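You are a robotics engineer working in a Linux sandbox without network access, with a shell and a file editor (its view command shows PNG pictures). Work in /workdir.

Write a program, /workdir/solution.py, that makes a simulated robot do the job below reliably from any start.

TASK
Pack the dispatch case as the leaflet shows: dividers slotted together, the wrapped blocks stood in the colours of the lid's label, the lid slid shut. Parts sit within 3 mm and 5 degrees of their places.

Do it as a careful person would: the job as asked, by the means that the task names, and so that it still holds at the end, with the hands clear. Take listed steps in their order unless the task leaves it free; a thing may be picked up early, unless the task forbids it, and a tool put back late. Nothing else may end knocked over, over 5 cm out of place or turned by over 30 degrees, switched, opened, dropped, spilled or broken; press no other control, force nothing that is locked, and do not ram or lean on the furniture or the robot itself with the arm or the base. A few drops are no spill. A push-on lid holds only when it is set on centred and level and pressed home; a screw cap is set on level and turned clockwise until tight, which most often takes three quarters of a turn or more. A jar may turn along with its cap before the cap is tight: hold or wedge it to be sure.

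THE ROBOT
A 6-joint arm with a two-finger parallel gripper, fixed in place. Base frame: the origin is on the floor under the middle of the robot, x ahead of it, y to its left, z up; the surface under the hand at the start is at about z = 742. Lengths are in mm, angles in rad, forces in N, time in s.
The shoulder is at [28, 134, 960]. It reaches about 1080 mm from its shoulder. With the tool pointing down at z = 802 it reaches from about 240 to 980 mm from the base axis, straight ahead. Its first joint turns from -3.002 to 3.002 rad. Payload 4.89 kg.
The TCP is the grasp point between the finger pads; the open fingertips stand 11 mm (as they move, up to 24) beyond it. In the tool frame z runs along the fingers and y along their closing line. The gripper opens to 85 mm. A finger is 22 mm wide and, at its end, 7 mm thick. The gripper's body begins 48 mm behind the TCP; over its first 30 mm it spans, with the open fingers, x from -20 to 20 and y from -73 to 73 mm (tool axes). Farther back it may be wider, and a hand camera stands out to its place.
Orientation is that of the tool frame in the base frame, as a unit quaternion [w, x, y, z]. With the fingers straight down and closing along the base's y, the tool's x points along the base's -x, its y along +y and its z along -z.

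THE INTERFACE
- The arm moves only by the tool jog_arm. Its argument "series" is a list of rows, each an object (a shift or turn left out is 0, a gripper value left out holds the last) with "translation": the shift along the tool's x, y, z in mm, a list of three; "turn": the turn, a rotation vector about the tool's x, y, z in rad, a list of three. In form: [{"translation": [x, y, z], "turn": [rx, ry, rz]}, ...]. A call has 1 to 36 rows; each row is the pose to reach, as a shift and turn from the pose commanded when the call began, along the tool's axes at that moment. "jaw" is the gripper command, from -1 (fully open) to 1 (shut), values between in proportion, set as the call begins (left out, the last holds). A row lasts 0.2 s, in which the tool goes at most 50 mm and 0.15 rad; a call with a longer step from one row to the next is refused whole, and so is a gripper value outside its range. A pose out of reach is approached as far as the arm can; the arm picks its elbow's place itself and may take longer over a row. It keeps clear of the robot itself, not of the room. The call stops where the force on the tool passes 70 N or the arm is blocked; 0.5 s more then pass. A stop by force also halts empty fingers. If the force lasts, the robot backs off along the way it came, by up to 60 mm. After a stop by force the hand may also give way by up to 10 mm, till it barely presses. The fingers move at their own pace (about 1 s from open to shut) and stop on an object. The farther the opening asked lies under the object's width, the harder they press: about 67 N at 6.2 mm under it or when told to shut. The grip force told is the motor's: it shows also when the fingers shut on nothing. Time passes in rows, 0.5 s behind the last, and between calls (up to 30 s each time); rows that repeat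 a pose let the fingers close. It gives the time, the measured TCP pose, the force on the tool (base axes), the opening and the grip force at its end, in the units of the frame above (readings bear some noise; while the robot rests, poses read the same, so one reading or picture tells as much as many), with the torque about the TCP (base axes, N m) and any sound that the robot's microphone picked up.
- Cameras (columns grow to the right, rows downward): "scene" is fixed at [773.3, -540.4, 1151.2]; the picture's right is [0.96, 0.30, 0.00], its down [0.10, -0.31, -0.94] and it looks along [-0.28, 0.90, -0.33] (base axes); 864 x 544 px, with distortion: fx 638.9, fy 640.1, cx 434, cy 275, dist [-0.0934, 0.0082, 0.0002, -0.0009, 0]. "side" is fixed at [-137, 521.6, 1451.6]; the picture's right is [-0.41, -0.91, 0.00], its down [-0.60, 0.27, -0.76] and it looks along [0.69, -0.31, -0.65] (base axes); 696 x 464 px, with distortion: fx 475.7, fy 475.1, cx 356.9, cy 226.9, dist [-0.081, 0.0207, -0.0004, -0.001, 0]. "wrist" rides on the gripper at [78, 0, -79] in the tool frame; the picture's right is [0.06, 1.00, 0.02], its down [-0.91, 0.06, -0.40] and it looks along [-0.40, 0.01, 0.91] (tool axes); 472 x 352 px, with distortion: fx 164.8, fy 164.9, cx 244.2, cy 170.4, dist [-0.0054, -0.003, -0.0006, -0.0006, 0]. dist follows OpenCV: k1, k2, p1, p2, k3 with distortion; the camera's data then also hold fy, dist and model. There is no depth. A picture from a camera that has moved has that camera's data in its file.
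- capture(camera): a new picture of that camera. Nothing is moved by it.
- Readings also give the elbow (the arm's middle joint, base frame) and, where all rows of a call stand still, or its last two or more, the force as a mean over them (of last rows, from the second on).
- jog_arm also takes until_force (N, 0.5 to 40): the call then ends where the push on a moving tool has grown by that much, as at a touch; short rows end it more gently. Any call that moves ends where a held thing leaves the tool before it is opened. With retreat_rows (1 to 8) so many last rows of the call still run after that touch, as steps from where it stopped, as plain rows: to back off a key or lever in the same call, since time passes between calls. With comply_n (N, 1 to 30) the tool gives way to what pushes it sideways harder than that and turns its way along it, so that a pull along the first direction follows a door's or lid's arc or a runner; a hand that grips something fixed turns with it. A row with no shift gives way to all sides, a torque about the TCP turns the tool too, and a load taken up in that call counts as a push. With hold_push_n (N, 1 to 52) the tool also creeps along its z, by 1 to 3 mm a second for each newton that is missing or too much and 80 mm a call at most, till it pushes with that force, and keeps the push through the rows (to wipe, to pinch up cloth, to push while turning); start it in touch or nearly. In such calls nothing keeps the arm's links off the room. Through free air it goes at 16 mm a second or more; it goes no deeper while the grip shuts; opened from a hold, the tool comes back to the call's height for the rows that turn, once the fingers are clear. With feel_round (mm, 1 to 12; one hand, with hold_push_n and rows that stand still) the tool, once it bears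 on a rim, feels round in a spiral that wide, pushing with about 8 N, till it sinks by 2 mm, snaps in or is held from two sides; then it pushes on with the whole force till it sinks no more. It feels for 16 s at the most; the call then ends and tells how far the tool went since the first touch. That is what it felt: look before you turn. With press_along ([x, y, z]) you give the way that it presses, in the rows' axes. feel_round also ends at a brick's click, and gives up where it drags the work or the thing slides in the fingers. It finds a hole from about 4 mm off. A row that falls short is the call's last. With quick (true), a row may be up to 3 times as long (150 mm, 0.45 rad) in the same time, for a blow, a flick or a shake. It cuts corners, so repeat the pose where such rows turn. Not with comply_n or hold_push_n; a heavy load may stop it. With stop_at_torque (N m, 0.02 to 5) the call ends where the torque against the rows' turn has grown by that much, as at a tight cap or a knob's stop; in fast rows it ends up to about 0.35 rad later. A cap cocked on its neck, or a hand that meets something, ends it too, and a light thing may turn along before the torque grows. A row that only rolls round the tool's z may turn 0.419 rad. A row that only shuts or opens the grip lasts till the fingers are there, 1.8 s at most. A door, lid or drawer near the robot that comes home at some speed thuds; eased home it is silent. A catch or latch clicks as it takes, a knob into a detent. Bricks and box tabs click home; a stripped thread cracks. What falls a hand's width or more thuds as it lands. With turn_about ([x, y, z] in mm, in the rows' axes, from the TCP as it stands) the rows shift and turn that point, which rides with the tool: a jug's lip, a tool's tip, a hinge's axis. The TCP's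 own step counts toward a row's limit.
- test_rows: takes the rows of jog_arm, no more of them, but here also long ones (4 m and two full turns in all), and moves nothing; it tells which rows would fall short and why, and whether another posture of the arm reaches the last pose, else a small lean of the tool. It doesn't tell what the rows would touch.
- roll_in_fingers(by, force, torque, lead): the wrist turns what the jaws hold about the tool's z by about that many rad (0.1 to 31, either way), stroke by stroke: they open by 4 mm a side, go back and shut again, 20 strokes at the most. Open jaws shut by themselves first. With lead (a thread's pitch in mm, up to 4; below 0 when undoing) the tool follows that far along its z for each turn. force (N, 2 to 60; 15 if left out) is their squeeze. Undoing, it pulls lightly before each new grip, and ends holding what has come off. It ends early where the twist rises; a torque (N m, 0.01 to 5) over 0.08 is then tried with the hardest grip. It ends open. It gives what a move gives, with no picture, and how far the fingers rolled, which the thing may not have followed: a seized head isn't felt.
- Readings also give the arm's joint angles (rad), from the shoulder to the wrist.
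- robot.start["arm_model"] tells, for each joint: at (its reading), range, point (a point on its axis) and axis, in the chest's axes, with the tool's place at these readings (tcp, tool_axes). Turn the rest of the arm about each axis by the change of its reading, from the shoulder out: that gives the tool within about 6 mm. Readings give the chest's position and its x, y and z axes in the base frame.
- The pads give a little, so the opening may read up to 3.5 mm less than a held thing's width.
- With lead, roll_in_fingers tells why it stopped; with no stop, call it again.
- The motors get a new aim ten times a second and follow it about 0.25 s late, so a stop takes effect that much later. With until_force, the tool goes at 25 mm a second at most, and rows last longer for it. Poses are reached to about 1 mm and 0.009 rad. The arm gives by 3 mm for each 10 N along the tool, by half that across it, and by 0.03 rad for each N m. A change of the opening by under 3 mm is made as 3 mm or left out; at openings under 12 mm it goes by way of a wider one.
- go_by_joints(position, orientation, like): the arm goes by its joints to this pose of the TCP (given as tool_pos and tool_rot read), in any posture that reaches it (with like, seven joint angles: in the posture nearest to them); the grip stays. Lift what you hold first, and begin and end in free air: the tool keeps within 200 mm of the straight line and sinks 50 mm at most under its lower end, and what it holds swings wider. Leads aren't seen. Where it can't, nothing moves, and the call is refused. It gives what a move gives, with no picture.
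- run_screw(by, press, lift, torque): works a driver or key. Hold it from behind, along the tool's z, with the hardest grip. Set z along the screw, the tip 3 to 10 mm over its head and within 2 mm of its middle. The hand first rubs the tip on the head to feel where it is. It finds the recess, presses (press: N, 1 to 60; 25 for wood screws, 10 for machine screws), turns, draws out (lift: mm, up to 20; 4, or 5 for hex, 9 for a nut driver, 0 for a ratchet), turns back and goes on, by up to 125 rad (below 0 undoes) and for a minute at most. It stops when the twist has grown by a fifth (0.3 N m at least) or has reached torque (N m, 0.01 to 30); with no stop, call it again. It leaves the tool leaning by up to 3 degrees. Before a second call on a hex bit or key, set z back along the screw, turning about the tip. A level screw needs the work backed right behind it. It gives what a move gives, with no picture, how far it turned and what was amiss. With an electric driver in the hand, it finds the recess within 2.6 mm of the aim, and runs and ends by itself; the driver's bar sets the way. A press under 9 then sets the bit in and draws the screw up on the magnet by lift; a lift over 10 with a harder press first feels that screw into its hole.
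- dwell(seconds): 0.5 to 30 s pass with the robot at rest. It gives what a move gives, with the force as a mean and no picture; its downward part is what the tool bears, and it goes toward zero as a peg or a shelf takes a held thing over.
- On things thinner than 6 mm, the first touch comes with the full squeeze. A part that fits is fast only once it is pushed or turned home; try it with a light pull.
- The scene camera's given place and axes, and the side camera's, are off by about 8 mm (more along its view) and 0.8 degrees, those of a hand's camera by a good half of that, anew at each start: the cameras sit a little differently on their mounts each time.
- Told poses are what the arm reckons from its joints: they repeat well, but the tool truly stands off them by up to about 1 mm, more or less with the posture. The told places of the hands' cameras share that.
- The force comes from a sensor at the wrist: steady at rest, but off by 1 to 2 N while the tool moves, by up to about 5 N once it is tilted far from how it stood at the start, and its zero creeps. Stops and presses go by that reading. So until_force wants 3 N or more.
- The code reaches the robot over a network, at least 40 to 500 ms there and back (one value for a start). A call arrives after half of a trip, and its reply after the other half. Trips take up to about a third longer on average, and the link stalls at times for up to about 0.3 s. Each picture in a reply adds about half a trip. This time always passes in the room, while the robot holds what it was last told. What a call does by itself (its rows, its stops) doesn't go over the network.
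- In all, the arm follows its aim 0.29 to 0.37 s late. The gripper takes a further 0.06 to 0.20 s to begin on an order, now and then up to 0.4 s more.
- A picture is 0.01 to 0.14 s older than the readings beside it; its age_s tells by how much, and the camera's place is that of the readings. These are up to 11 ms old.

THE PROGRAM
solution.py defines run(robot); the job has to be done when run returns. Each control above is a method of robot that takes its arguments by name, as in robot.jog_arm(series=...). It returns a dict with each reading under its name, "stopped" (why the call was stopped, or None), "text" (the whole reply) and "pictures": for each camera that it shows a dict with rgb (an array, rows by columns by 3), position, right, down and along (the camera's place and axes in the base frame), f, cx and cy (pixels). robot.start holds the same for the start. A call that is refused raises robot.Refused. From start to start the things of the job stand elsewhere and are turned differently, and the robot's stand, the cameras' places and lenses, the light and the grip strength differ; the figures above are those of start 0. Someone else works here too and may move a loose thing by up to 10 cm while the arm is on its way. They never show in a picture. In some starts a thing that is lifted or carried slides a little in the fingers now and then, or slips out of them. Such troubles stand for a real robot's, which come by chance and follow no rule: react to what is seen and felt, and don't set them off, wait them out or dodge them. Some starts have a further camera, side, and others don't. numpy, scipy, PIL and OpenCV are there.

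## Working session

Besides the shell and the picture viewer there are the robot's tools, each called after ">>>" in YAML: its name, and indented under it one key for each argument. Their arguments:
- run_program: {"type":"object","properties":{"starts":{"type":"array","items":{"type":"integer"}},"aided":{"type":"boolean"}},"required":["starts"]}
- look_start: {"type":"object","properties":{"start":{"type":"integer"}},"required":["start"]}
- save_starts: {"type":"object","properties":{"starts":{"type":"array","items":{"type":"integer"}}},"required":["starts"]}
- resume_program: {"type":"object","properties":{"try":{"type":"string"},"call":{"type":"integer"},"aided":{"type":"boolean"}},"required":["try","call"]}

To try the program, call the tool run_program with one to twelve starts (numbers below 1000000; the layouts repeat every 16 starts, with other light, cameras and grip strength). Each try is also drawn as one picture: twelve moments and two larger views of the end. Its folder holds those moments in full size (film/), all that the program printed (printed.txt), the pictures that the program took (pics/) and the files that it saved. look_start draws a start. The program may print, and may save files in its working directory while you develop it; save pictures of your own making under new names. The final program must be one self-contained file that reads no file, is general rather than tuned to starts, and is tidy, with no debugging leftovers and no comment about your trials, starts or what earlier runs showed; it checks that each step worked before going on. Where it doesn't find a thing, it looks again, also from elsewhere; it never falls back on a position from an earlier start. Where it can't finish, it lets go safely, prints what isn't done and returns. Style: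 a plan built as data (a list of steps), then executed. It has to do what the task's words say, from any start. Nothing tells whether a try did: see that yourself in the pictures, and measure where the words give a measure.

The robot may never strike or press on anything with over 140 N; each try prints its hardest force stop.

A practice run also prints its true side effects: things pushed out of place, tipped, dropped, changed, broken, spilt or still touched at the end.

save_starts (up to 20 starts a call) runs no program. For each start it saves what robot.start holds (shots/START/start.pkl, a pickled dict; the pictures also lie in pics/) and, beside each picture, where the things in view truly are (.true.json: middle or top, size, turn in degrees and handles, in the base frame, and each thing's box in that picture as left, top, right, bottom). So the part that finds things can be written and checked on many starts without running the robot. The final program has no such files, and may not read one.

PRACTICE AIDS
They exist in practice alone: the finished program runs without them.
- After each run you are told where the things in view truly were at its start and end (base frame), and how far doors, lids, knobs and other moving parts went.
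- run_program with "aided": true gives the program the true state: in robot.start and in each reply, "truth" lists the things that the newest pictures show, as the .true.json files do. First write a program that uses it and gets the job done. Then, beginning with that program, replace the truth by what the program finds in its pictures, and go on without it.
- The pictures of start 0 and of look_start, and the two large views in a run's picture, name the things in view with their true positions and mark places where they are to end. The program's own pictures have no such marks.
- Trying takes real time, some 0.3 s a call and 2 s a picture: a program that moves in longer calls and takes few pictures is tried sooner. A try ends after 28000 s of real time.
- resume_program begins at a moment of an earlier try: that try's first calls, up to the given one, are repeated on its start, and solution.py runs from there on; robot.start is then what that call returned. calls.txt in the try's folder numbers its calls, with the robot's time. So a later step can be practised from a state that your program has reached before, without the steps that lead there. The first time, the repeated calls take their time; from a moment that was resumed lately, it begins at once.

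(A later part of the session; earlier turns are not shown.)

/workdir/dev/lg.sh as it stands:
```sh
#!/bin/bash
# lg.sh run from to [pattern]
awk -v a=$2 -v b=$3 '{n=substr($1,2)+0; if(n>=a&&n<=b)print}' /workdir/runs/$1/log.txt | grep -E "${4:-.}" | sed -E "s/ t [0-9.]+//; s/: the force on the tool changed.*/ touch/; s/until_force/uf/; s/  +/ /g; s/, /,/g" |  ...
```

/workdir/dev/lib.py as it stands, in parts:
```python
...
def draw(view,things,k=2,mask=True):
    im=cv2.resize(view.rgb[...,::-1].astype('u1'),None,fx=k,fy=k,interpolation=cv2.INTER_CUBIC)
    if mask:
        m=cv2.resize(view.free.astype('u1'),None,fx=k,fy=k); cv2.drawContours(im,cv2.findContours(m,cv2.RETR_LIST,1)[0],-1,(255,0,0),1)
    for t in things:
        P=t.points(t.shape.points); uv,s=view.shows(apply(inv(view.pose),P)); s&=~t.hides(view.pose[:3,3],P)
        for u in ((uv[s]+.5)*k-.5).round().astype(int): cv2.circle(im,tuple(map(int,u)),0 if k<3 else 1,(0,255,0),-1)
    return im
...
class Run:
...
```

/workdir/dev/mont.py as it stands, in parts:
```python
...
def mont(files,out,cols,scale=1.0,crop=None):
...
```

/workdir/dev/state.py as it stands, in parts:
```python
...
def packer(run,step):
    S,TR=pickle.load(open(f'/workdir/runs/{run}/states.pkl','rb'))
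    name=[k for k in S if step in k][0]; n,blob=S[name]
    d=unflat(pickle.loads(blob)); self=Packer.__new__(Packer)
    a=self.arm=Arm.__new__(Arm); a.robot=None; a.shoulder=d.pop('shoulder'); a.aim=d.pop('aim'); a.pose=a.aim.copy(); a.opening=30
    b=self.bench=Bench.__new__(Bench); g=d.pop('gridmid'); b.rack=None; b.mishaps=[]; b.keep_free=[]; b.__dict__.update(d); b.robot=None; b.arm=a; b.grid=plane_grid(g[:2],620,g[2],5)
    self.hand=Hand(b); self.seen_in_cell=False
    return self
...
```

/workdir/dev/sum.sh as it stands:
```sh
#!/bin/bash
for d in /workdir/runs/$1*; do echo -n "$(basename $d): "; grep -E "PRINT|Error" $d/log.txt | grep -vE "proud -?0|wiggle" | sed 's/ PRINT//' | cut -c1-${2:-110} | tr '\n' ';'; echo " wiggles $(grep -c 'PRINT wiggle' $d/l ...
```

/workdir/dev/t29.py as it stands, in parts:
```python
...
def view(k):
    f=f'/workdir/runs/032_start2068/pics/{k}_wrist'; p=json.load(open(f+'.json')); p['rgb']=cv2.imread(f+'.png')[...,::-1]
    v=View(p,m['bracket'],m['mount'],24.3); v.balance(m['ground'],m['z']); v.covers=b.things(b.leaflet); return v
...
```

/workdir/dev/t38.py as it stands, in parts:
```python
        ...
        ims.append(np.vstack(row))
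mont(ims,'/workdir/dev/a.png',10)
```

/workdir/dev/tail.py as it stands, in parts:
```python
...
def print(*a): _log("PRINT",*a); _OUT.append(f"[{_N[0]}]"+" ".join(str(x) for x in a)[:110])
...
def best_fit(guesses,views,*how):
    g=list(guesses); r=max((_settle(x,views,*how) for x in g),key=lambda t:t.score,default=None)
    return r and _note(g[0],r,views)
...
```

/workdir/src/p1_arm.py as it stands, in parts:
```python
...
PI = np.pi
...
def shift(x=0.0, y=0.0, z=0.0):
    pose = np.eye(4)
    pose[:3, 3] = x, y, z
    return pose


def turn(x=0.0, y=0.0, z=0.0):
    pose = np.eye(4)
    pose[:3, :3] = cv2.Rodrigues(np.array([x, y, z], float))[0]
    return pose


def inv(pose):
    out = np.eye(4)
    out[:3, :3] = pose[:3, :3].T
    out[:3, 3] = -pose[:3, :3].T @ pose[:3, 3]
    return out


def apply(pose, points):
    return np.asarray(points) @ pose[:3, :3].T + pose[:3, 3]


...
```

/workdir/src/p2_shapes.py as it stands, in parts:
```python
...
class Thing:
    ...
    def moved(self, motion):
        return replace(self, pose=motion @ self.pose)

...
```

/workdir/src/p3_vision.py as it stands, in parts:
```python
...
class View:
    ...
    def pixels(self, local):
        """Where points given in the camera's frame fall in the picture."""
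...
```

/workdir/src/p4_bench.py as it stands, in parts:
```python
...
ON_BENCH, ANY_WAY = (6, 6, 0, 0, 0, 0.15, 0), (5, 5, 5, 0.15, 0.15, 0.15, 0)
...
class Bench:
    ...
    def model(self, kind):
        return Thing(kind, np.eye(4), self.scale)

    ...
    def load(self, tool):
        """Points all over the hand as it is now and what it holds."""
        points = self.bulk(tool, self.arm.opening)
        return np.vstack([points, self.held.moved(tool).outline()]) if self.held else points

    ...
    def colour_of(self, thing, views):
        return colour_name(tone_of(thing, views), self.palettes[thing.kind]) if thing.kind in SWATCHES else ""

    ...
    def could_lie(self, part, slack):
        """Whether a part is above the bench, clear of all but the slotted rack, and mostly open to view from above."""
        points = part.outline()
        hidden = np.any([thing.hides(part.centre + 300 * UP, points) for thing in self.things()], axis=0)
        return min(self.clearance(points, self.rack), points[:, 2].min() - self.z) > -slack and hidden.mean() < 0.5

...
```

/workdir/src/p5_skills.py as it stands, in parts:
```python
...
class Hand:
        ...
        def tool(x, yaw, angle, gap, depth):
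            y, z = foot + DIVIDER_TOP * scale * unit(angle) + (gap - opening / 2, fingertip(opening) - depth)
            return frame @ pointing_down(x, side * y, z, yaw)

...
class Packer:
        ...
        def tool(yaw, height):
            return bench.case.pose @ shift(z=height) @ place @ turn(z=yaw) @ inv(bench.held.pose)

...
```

>>> run_program:
  starts: [3084,9,5,3118]
  aided: true

```text
start 3084: the program ran to its end; ended at 1266 s after 406 calls; force stops 0; side effects: none; picture: runs/047_start3084/film.png
truly, at the start (base frame, mm): dispatch case middle [552.0, 420.0, 773.0], turned -31.0 degrees; long divider middle [356.0, 533.0, 753.0], turned -39.0 degrees; long divider middle [378.0, 559.0, 753.0], turned -39.0 degrees; short divider middle [291.0, 453.0, 753.0], turned -39.0 degrees; short divider middle [312.0, 480.0, 753.0], turned -39.0 degrees; short divider middle [334.0, 506.0, 753.0], turned -39.0 degrees; copper wrapped block middle [746.0, 178.0, 762.0], turned 143.0 degrees; silver wrapped block middle [651.0, 145.0, 762.0], turned -100.0 degrees; dark wrapped block middle [597.0, 69.0, 762.0], turned 39.0 degrees; silver wrapped block middle [570.0, 174.0, 762.0], turned 21.0 degrees; dark wrapped block middle [522.0, 258.0, 762.0], turned -7.0 degrees; copper wrapped block middle [706.0, 350.0, 762.0], turned 171.0 degrees; copper wrapped block middle [481.0, 202.0, 762.0], turned 168.0 degrees; dark wrapped block middle [823.0, 352.0, 762.0], turned -84.0 degrees; silver wrapped block middle [668.0, 80.0, 762.0], turned 62.0 degrees; dark wrapped block middle [472.0, 341.0, 762.0], turned 138.0 degrees
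truly, at the end (base frame, mm): dispatch case middle [553.0, 419.0, 773.0], turned -30.0 degrees; long divider middle [553.0, 422.0, 757.0], turned -61.0 degrees; long divider middle [762.0, 320.0, 750.0], turned -180.0 degrees; short divider middle [232.0, 425.0, 750.0], turned 135.0 degrees; short divider middle [858.0, 261.0, 750.0], turned 0.0 degrees; short divider middle [653.0, 236.0, 750.0], turned 0.0 degrees; copper wrapped block middle [746.0, 178.0, 762.0], turned 143.0 degrees; silver wrapped block middle [651.0, 145.0, 762.0], turned -100.0 degrees; dark wrapped block middle [597.0, 69.0, 762.0], turned 39.0 degrees; silver wrapped block middle [570.0, 174.0, 762.0], turned 21.0 degrees; dark wrapped block middle [522.0, 258.0, 762.0], turned -7.0 degrees; copper wrapped block middle [706.0, 350.0, 762.0], turned 171.0 degrees; copper wrapped block middle [481.0, 202.0, 762.0], turned 168.0 degrees; dark wrapped block middle [823.0, 352.0, 762.0], turned -84.0 degrees; silver wrapped block middle [668.0, 80.0, 762.0], turned 62.0 degrees; dark wrapped block middle [472.0, 341.0, 762.0], turned 138.0 degrees
[406]Not done: slot in long divider 1 cpu 488

start 9: the program ran to its end; ended at 888 s after 287 calls; force stops 0; side effects: case long was dropped, not set down; picture: runs/047_start9/film.png
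truly, at the start (base frame, mm): dispatch case middle [227.0, 751.0, 782.0], turned -21.0 degrees; long divider middle [12.0, 728.0, 761.0], turned -5.0 degrees; long divider middle [15.0, 764.0, 761.0], turned -5.0 degrees; short divider middle [8.0, 620.0, 761.0], turned -5.0 degrees; short divider middle [6.0, 657.0, 761.0], turned -5.0 degrees; short divider middle [9.0, 692.0, 761.0], turned -5.0 degrees; copper wrapped block middle [609.0, 633.0, 770.0], turned 33.0 degrees; silver wrapped block middle [520.0, 629.0, 770.0], turned 168.0 degrees; dark wrapped block middle [471.0, 557.0, 770.0], turned -122.0 degrees; silver wrapped block middle [544.0, 533.0, 770.0], turned 118.0 degrees; dark wrapped block middle [303.0, 612.0, 770.0], turned 24.0 degrees; copper wrapped block middle [469.0, 723.0, 770.0], turned 115.0 degrees; copper wrapped block middle [416.0, 695.0, 770.0], turned 50.0 degrees; dark wrapped block middle [444.0, 484.0, 770.0], turned -157.0 degrees; silver wrapped block middle [400.0, 836.0, 770.0], turned -118.0 degrees; dark wrapped block middle [387.0, 609.0, 770.0], turned -67.0 degrees
truly, at the end (base frame, mm): dispatch case middle [227.0, 750.0, 782.0], turned -21.0 degrees; long divider middle [219.0, 752.0, 765.0], turned 16.0 degrees; long divider middle [686.0, 639.0, 763.0], turned 58.0 degrees; short divider middle [8.0, 620.0, 761.0], turned -5.0 degrees; short divider middle [6.0, 657.0, 761.0], turned -5.0 degrees; short divider middle [9.0, 692.0, 761.0], turned -5.0 degrees; copper wrapped block middle [609.0, 633.0, 770.0], turned 33.0 degrees; silver wrapped block middle [520.0, 629.0, 770.0], turned 168.0 degrees; dark wrapped block middle [471.0, 557.0, 770.0], turned -122.0 degrees; silver wrapped block middle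 [544.0, 533.0, 770.0], turned 118.0 degrees; dark wrapped block middle [303.0, 612.0, 770.0], turned 24.0 degrees; copper wrapped block middle [469.0, 723.0, 770.0], turned 115.0 degrees; copper wrapped block middle [416.0, 695.0, 770.0], turned 50.0 degrees; dark wrapped block middle [444.0, 484.0, 770.0], turned -157.0 degrees; silver wrapped block middle [400.0, 836.0, 770.0], turned -118.0 degrees; dark wrapped block middle [387.0, 609.0, 770.0], turned -67.0 degrees
[287]Not done: slot in long divider 1 cpu 396

start 5: the program ran to its end; ended at 362 s after 127 calls; force stops 0; side effects: none; picture: runs/047_start5/film.png
truly, at the start (base frame, mm): dispatch case middle [316.0, 716.0, 783.0], turned 18.0 degrees; long divider middle [134.0, 733.0, 763.0], turned -3.0 degrees; long divider middle [136.0, 767.0, 763.0], turned -3.0 degrees; short divider middle [116.0, 611.0, 759.0], turned -2.0 degrees; short divider middle [131.0, 666.0, 763.0], turned -3.0 degrees; short divider middle [133.0, 699.0, 763.0], turned -3.0 degrees; copper wrapped block middle [638.0, 787.0, 771.0], turned -96.0 degrees; silver wrapped block middle [738.0, 660.0, 771.0], turned 72.0 degrees; dark wrapped block middle [723.0, 499.0, 771.0], turned -80.0 degrees; silver wrapped block middle [494.0, 670.0, 771.0], turned 143.0 degrees; dark wrapped block middle [588.0, 578.0, 771.0], turned -171.0 degrees; copper wrapped block middle [429.0, 762.0, 771.0], turned -94.0 degrees; copper wrapped block middle [577.0, 658.0, 771.0], turned -126.0 degrees; dark wrapped block middle [709.0, 730.0, 771.0], turned -10.0 degrees; silver wrapped block middle [688.0, 628.0, 771.0], turned 178.0 degrees; dark wrapped block middle [561.0, 742.0, 771.0], turned -61.0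 degrees
truly, at the end (base frame, mm): dispatch case middle [318.0, 713.0, 783.0], turned 18.0 degrees; long divider middle [314.0, 730.0, 767.0], turned 18.0 degrees; long divider middle [136.0, 767.0, 763.0], turned -3.0 degrees; short divider middle [116.0, 611.0, 759.0], turned -2.0 degrees; short divider middle [131.0, 666.0, 763.0], turned -3.0 degrees; short divider middle [133.0, 699.0, 763.0], turned -3.0 degrees; copper wrapped block middle [638.0, 787.0, 771.0], turned -96.0 degrees; silver wrapped block middle [738.0, 660.0, 771.0], turned 72.0 degrees; dark wrapped block middle [723.0, 499.0, 771.0], turned -80.0 degrees; silver wrapped block middle [494.0, 670.0, 771.0], turned 143.0 degrees; dark wrapped block middle [588.0, 578.0, 771.0], turned -171.0 degrees; copper wrapped block middle [429.0, 762.0, 771.0], turned -94.0 degrees; copper wrapped block middle [577.0, 658.0, 771.0], turned -126.0 degrees; dark wrapped block middle [709.0, 730.0, 771.0], turned -10.0 degrees; silver wrapped block middle [688.0, 628.0, 771.0], turned 178.0 degrees; dark wrapped block middle [561.0, 742.0, 771.0], turned -61.0 degrees
[127]The case is packed and shut. cpu 136

start 3118: the program ran to its end; ended at 814 s after 275 calls; force stops 0; side effects: none; picture: runs/047_start3118/film.png
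truly, at the start (base frame, mm): dispatch case middle [615.0, 318.0, 791.0], turned 103.0 degrees; long divider middle [366.0, 441.0, 771.0], turned 131.0 degrees; long divider middle [473.0, 535.0, 771.0], turned -49.0 degrees; short divider middle [420.0, 488.0, 771.0], turned 131.0 degrees; short divider middle [393.0, 464.0, 771.0], turned -49.0 degrees; short divider middle [447.0, 511.0, 771.0], turned -49.0 degrees; copper wrapped block middle [652.0, 103.0, 780.0], turned 159.0 degrees; silver wrapped block middle [593.0, 72.0, 780.0], turned -102.0 degrees; dark wrapped block middle [665.0, -9.0, 780.0], turned -117.0 degrees; silver wrapped block middle [607.0, -23.0, 780.0], turned -10.0 degrees; dark wrapped block middle [764.0, 295.0, 780.0], turned -152.0 degrees; copper wrapped block middle [671.0, 184.0, 780.0], turned -73.0 degrees; copper wrapped block middle [875.0, 308.0, 780.0], turned -122.0 degrees; dark wrapped block middle [813.0, 26.0, 780.0], turned 114.0 degrees; silver wrapped block middle [755.0, 13.0, 780.0], turned 179.0 degrees; dark wrapped block middle [694.0, 68.0, 780.0], turned -174.0 degrees
truly, at the end (base frame, mm): dispatch case middle [613.0, 323.0, 791.0], turned 105.0 degrees; long divider middle [618.0, 321.0, 775.0], turned -102.0 degrees; long divider middle [867.0, 178.0, 767.0], turned 0.0 degrees; short divider middle [420.0, 488.0, 771.0], turned 131.0 degrees; short divider middle [393.0, 464.0, 771.0], turned -49.0 degrees; short divider middle [447.0, 511.0, 771.0], turned -49.0 degrees; copper wrapped block middle [652.0, 103.0, 780.0], turned 159.0 degrees; silver wrapped block middle [593.0, 72.0, 780.0], turned -102.0 degrees; dark wrapped block middle [665.0, -9.0, 780.0], turned -117.0 degrees; silver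 wrapped block middle [607.0, -23.0, 780.0], turned -10.0 degrees; dark wrapped block middle [764.0, 295.0, 780.0], turned -152.0 degrees; copper wrapped block middle [671.0, 184.0, 780.0], turned -73.0 degrees; copper wrapped block middle [875.0, 308.0, 780.0], turned -122.0 degrees; dark wrapped block middle [813.0, 26.0, 780.0], turned 114.0 degrees; silver wrapped block middle [755.0, 13.0, 780.0], turned 179.0 degrees; dark wrapped block middle [694.0, 68.0, 780.0], turned -174.0 degrees
[275]Not done: slot in long divider 1 cpu 230
```

```bash
cd /workdir && dev/sum.sh 047 100 | sed 's/slot in long divider //g'; for s in 3084 9 3118 5; do echo == $s; grep -A9 STOCK runs/047_start$s/log.txt | grep "  long" | cut -c1-100 | sed -n 3,7p; grep -c fish_out runs/047_start$s/log.txt; dev/lg.sh 047_start$s 46 52 "SLID" 100 | tail -1; done; grep -h -A58 "def bear_out" src/p4_bench.py
```

```text
047_start3084: [46] INJECT -0.53;[48] 1: dropped;[185] 1: the part is not where it was;[233] 1: the divider doesn't go in;[253] 1: the arm was stopped on its way;[397] 1: the divider doesn't go in;[406] Not done: 1; wiggles 0
047_start3118: [37] proud -1.5;[46] INJECT -0.62;[48] 1: dropped;[110] 1: the divider doesn't go in;[162] 1: the divider doesn't go in;[213] 1: the divider doesn't go in;[266] 1: the divider doesn't go in;[275] Not done: 1; wiggles 0
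047_start5: [46] INJECT 0.61;[48] 1: dropped;[127] The case is packed and shut.; wiggles 0
047_start9: [46] INJECT 0.51;[48] 1: dropped;[199] 1: the divider doesn't go in;[213] 1: the arm was stopped on its way;[264] 1: the fingers met something on the way down;[286] 1: the hand can't get at the part;[287] Not done: 1; wiggles 0
== 3084
[137]      long cream [377.99 559.95 736.7 ] 140.6 1.0 0.75
[204]      long cream [378.05 559.85 736.65] 140.7 1.0 0.71
0
== 9
[163]      long cream [ 15.75 763.95 743.39] 175.1 1.0 0.8
[284]      long cream [700.64 629.09 761.83] -132.3 0.01 0.91
0
== 3118
[85]      long cream [472.28 533.83 753.8 ] 131.2 1.0 0.69
0
== 5
[85]      long cream [136.06 767.03 746.46] 177.2 1.0 0.7
3
    def bear_out(self, guesses, views):
        """The first of the likeliest guesses at a fallen part that a close look bears out, or None."""
        def likeliest(parts, slack):
            parts = (replace(part, colour=self.colour_of(part, views)) for part in surest_first(parts))
            return (part for part in parts if part.colour and self.could_lie(part, slack))

        fits = [best_fit([guess, guess.flipped()], views, ANY_WAY, (6, 4, 2.5, 1.5), guess.middle)
                for guess in islice(likeliest(guesses, 15), 40)]
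        tried = []
        for guess in likeliest(fits, 5):
            if guess.score > 0.35 and len(tried) < 3 and not any(map(guess.may_be, tried + self.loose)):
                tried.append(guess)
                part = self.locate(guess, guess.flipped())
                if part.score > FALLEN_SURE and self.could_lie(part, 5):
                    return part
        return None

    def find_fallen(self, kind, views):
        """A fallen part of the kind, or None. It may lie any way round near a mishap, or flat anywhere."""
        flat, erect = self.model(kind).resting((0, 1, 0)), replace(self.model(kind), fallen=True)
        for place in self.mishaps:
            near, site = self.circle(place), shift(*place, self.z + 40) @ turn(z=yaw_of(self.case.pose))
            guesses = slanted_candidates(flat, near, site, (0.35, 0.7, 1.05, 1.4))
            part = self.bear_out(guesses, near) or self.bear_out(slanted_candidates(erect, near, site, (0.4,)), near)
            if part:
                return part
        for view in views:
            view.covers = self.things(self.leaflet)
        guesses = [candidates(flat, views, self.case.xy, 480, self.z + height, 16, 2.5) for height in LEDGES]
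        return self.bear_out(sum(guesses, []), views)

    def note_mishap(self, place):
        self.mishaps = [place] + [other for other in self.mishaps if np.linalg.norm(other - place) > 60][:3]

    @staticmethod
    def refit(part, views):
        """The part, fitted to the views without tilting it."""
        if part.kind in NOTCHES and not part.fallen:
            return best_fit([part.nudged(shift(x=x)) for x in (0, -5, 5)], views, (4, 4, 1.5, 0, 0, 0.1, 0))
        return settle(part, views, pivot=inv(part.pose) @ shift(*part.centre))

    def take_stock(self, views):
        """Finds the case and all loose parts anew, and how high everything else on the bench stands."""
        self.find_case(views, self.case.xy, 150)
        self.leaflet = self.fit_leaflet(self.leaflet, views, (-70, -35, 0, 35, 70), (0.87, 1.0))
        lids = (self.find_lid(views, self.case.xy, 450, ANY_WAY if height else ON_BENCH, height) for height in LEDGES)
        self.loose += islice(filter(None, lids), 1)
        standing = [part for kind in filter(self.wanted, COUNTS) for part in self.find_standing(kind, views)]
        self.admit(part for part in standing if part.score > SEARCHES[part.kind][2] + 0.07)
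        self.rack = self.rack or self.find_rack(views)
        for kind in self.missing.intersection(COUNTS):
            if sum(part.kind == kind for part in self.loose) < self.wanted(kind):
                self.loose += filter(None, [self.find_fallen(kind, views)])
        self.missing.clear()
        self.admit(standing)
        self.grid = plane_grid(self.case.xy, 620, self.z, 5)
        heights, cells = relief(views, self.grid, self.case), self.grid.reshape(-1, 3) + 4 * UP
        for thing in self.things():
            heights[thing.distances(cells).reshape(heights.shape) < 12] = 0
```

```bash
cd /workdir/dev; grep -h "^FALLEN_SURE\|^ANY_WAY\|^LEDGES" ../src/*.py; grep -h -A22 "^def slanted_candidates" ../src/*.py; grep -h -A24 "^def candidates" ../src/*.py;  grep -h -A20 "def colour_of" ../src/p4_bench.py; grep -h -A5 "^TONES" ../src/*.py; cat > t_in.py <<'EOF'
from state import *
ims=[]
for name,c,yaw in [('047_start3084',(553,422),-61),('047_start9',(219,752),16),('047_start3118',(618,321),-102),('047_start5',(316,716),53)]:
    R=Run(name); P=packer(name,'long divider 1'); b=P.bench; S,T=pickle.load(open(R.d+'/states.pkl','rb'))
    t=[t for n in sorted(T) if 48<=n<80 for t in T[n] if t['name']=='long divider' and np.hypot(*np.subtract(t['centre'][:2],c))<30][-1]
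    ns=[n for n in sorted(R.meta) if n>48]; V=[R.view(n) for n in ns[:30]]
    V=[v for v in V if np.linalg.norm(v.tool[:2,3]-c)<40][-4:]
    g=replace(b.model('long'),fallen=True); G=[g.moved(shift(*t['centre'])@turn(z=np.radians(t['yaw']))@turn(x=a)@inv(g.middle)) for a in np.arange(12)*PI/6]
    s=best_fit(G,V,ANY_WAY,(7,5,3,2,1.5),g.middle); r=inv(b.case.pose)@s.pose
    print(name,[v.n for v in V],t['centre'],t['yaw'],t['tilt'],'->',s.centre,r[:3,0],r[:3,2],round(s.score,2),repr(b.colour_of(s,V)),b.could_lie(s,5))
    for v in V[:2]:
        im=draw(v,[s] if v is V[0] else [],2,False); x,y=(v.pixels(apply(inv(v.pose),s.centre))*2).astype(int); ims.append(im[y-150:y+170,x-160:x+160])
mont(ims,'/workdir/dev/a.png',4)
EOF
python3 t_in.py
```

```text
LEDGES = (0, 7, 15, 37, 58, 69, 81)     # the heights at which a dropped part may lie
FALLEN_SURE = 0.55                      # the least score of a fallen part in a close look
def slanted_candidates(model, views, site, slants):
    """Like `candidates`, but round the pose `site`, in level planes and in those that rise any way at the slants."""
    found = []
    for slant, yaw in [(0, 0), *product(slants, np.arange(8) * PI / 4)]:
        plane, span = site @ turn(z=yaw) @ turn(y=slant), 45 * np.cos(slant) + 110 * np.sin(slant)
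        from_plane = [view.moved(inv(plane)) for view in views]
        for depth in np.arange(-span, span, 9):
            found += [guess.moved(plane) for guess in candidates(model, from_plane, (0, 0), 120, depth, 2, 3)]
    return found


# ---------------------------------------------------------------- colours
# Each colour as its red and its red over blue, both against the bench top, and how far each may be off.

TONES = {
    "label": {"copper": (0.4, 1.15, 0.9, 0.9), "silver": (0.26, 0.0, 0.8, 0.5), "dark": (-0.45, 0.39, 0.7, 0.6)},
    "block": {"copper": (-0.33, 1.95, 0.8, 1.2), "silver": (-0.3, 0.04, 0.8, 0.45), "dark": (-1.02, 1.08, 0.8, 1.2)},
    "long": {"cream": (0.5, 0.33, 0.55, 0.42)},
    "short": {"brown": (-0.1, 0.56, 0.75, 0.38)},
    "leaflet": {"white": (0.5, 0.1, 0.42, 0.4)},
}
SWATCHES = {
    "block": list(product((-6, 0, 6), (-6, 0, 6), range(9, 55, 9))),
def candidates(model, views, middle, radius, z, count, cell=2.0, period=PI, cover=None):
    """The places within `radius` of `middle` where the top face of the model, set down at height z, fits best."""
    points = model.points(model.shape.points)
    top = points[:, 2].max() if model.fallen else model.shape.top * model.scale
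    on_top = np.isclose(points[:, 2], top)
    points = points[on_top] @ (1, 1j, 0) / cell
    normals = -(model.shape.directions[on_top] @ model.pose[:3, :3].T @ (1, 1j, 0)) ** 2
    size = int(np.abs(points).max()) + 2
    grid = plane_grid(middle, radius + size * cell, z + top, cell)
    edges = edge_field(views, grid, cover)
    planes = [np.ascontiguousarray(part, np.float32) for part in (edges.real, edges.imag)]
    best, best_yaw = np.full(edges.shape, -1.0, np.float32), np.zeros(edges.shape)
    for yaw in np.linspace(0, period, int(period * size / 1.6), endpoint=False):
        at = points * np.exp(1j * yaw) + size * (1 + 1j)
        kernel = np.zeros((2 * size + 1,) * 2, complex)
        np.add.at(kernel, (at.imag.round().astype(int), at.real.round().astype(int)), normals * np.exp(2j * yaw))
        score = sum(cv2.filter2D(plane, -1, np.float32(part / len(points)), borderType=cv2.BORDER_CONSTANT)
                    for plane, part in zip(planes, (kernel.real, kernel.imag)))
        best_yaw[score > best] = yaw
        best = np.maximum(best, score)
    best[np.linalg.norm(grid[..., :2] - middle, axis=2) > radius] = -1
    found = []
    while len(found) < count and best.max() > 0.05:
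        at = np.unravel_index(best.argmax(), best.shape)
        found.append(replace(model.moved(shift(*grid[at][:2], z) @ turn(z=best_yaw[at])), score=float(best[at])))
    def colour_of(self, thing, views):
        return colour_name(tone_of(thing, views), self.palettes[thing.kind]) if thing.kind in SWATCHES else ""

    def find_lid(self, views, middle, radius, spread=ON_BENCH, height=0):
        lid = best_fit(candidates(self.model("lid"), views, middle, radius, self.z + height, 4, cell=3), views, spread)
        return lid if lid and lid.score > 0.45 else None

    def find_case(self, views, middle, radius):
        guesses = candidates(self.model("case"), views, middle, radius, self.z, 3, cell=3, period=2 * PI)
        guesses += [guess.nudged(turn(z=PI)) for guess in guesses]
        if self.packed:     # under the lid, its two ends look alike
            guesses = [guess for guess in guesses if guess.pose[:, 0] @ self.case.pose[:, 0] > 0]
        case = best_fit(filter(None, guesses + [self.case]), views)
        if not case or case.score < 0.4:
            raise Trouble("the case is not to be seen")
        self.case = case
        for view in views:
            view.covers = [cover for cover in view.covers if cover.kind != "case"] + [case]

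    @staticmethod
    def fit_leaflet(foot, views, shifts, scales):
TONES = {
    "label": {"copper": (0.4, 1.15, 0.9, 0.9), "silver": (0.26, 0.0, 0.8, 0.5), "dark": (-0.45, 0.39, 0.7, 0.6)},
    "block": {"copper": (-0.33, 1.95, 0.8, 1.2), "silver": (-0.3, 0.04, 0.8, 0.45), "dark": (-1.02, 1.08, 0.8, 1.2)},
    "long": {"cream": (0.5, 0.33, 0.55, 0.42)},
    "short": {"brown": (-0.1, 0.56, 0.75, 0.38)},
    "leaflet": {"white": (0.5, 0.1, 0.42, 0.4)},
047_start3084 [70, 72, 74, 76] [552.0, 422.0, 757.0] -61.0 0 -> [552.39 422.77 756.79] [ 0.86 -0.51 -0.  ] [-0. -0.  1.] 0.83 '' True
047_start9 [70, 72, 74, 76] [220.0, 754.0, 765.0] 16.0 0 -> [220.07 753.63 764.  ] [0.8 0.6 0. ] [ 0.   -0.01  1.  ] 0.84 '' True
047_start3118 [83, 85, 95, 97] [620.0, 319.0, 775.0] -104.0 0 -> [618.91 318.77 774.18] [-0.89  0.46 -0.  ] [-0.    0.01  1.  ] 0.84 'cream' True
047_start5 [94, 115, 117, 124] [316.0, 716.0, 764.0] 50.0 48 -> [315.48 716.43 764.04] [0.85 0.53 0.01] [-0.42  0.65  0.64] 0.26 '' True
```

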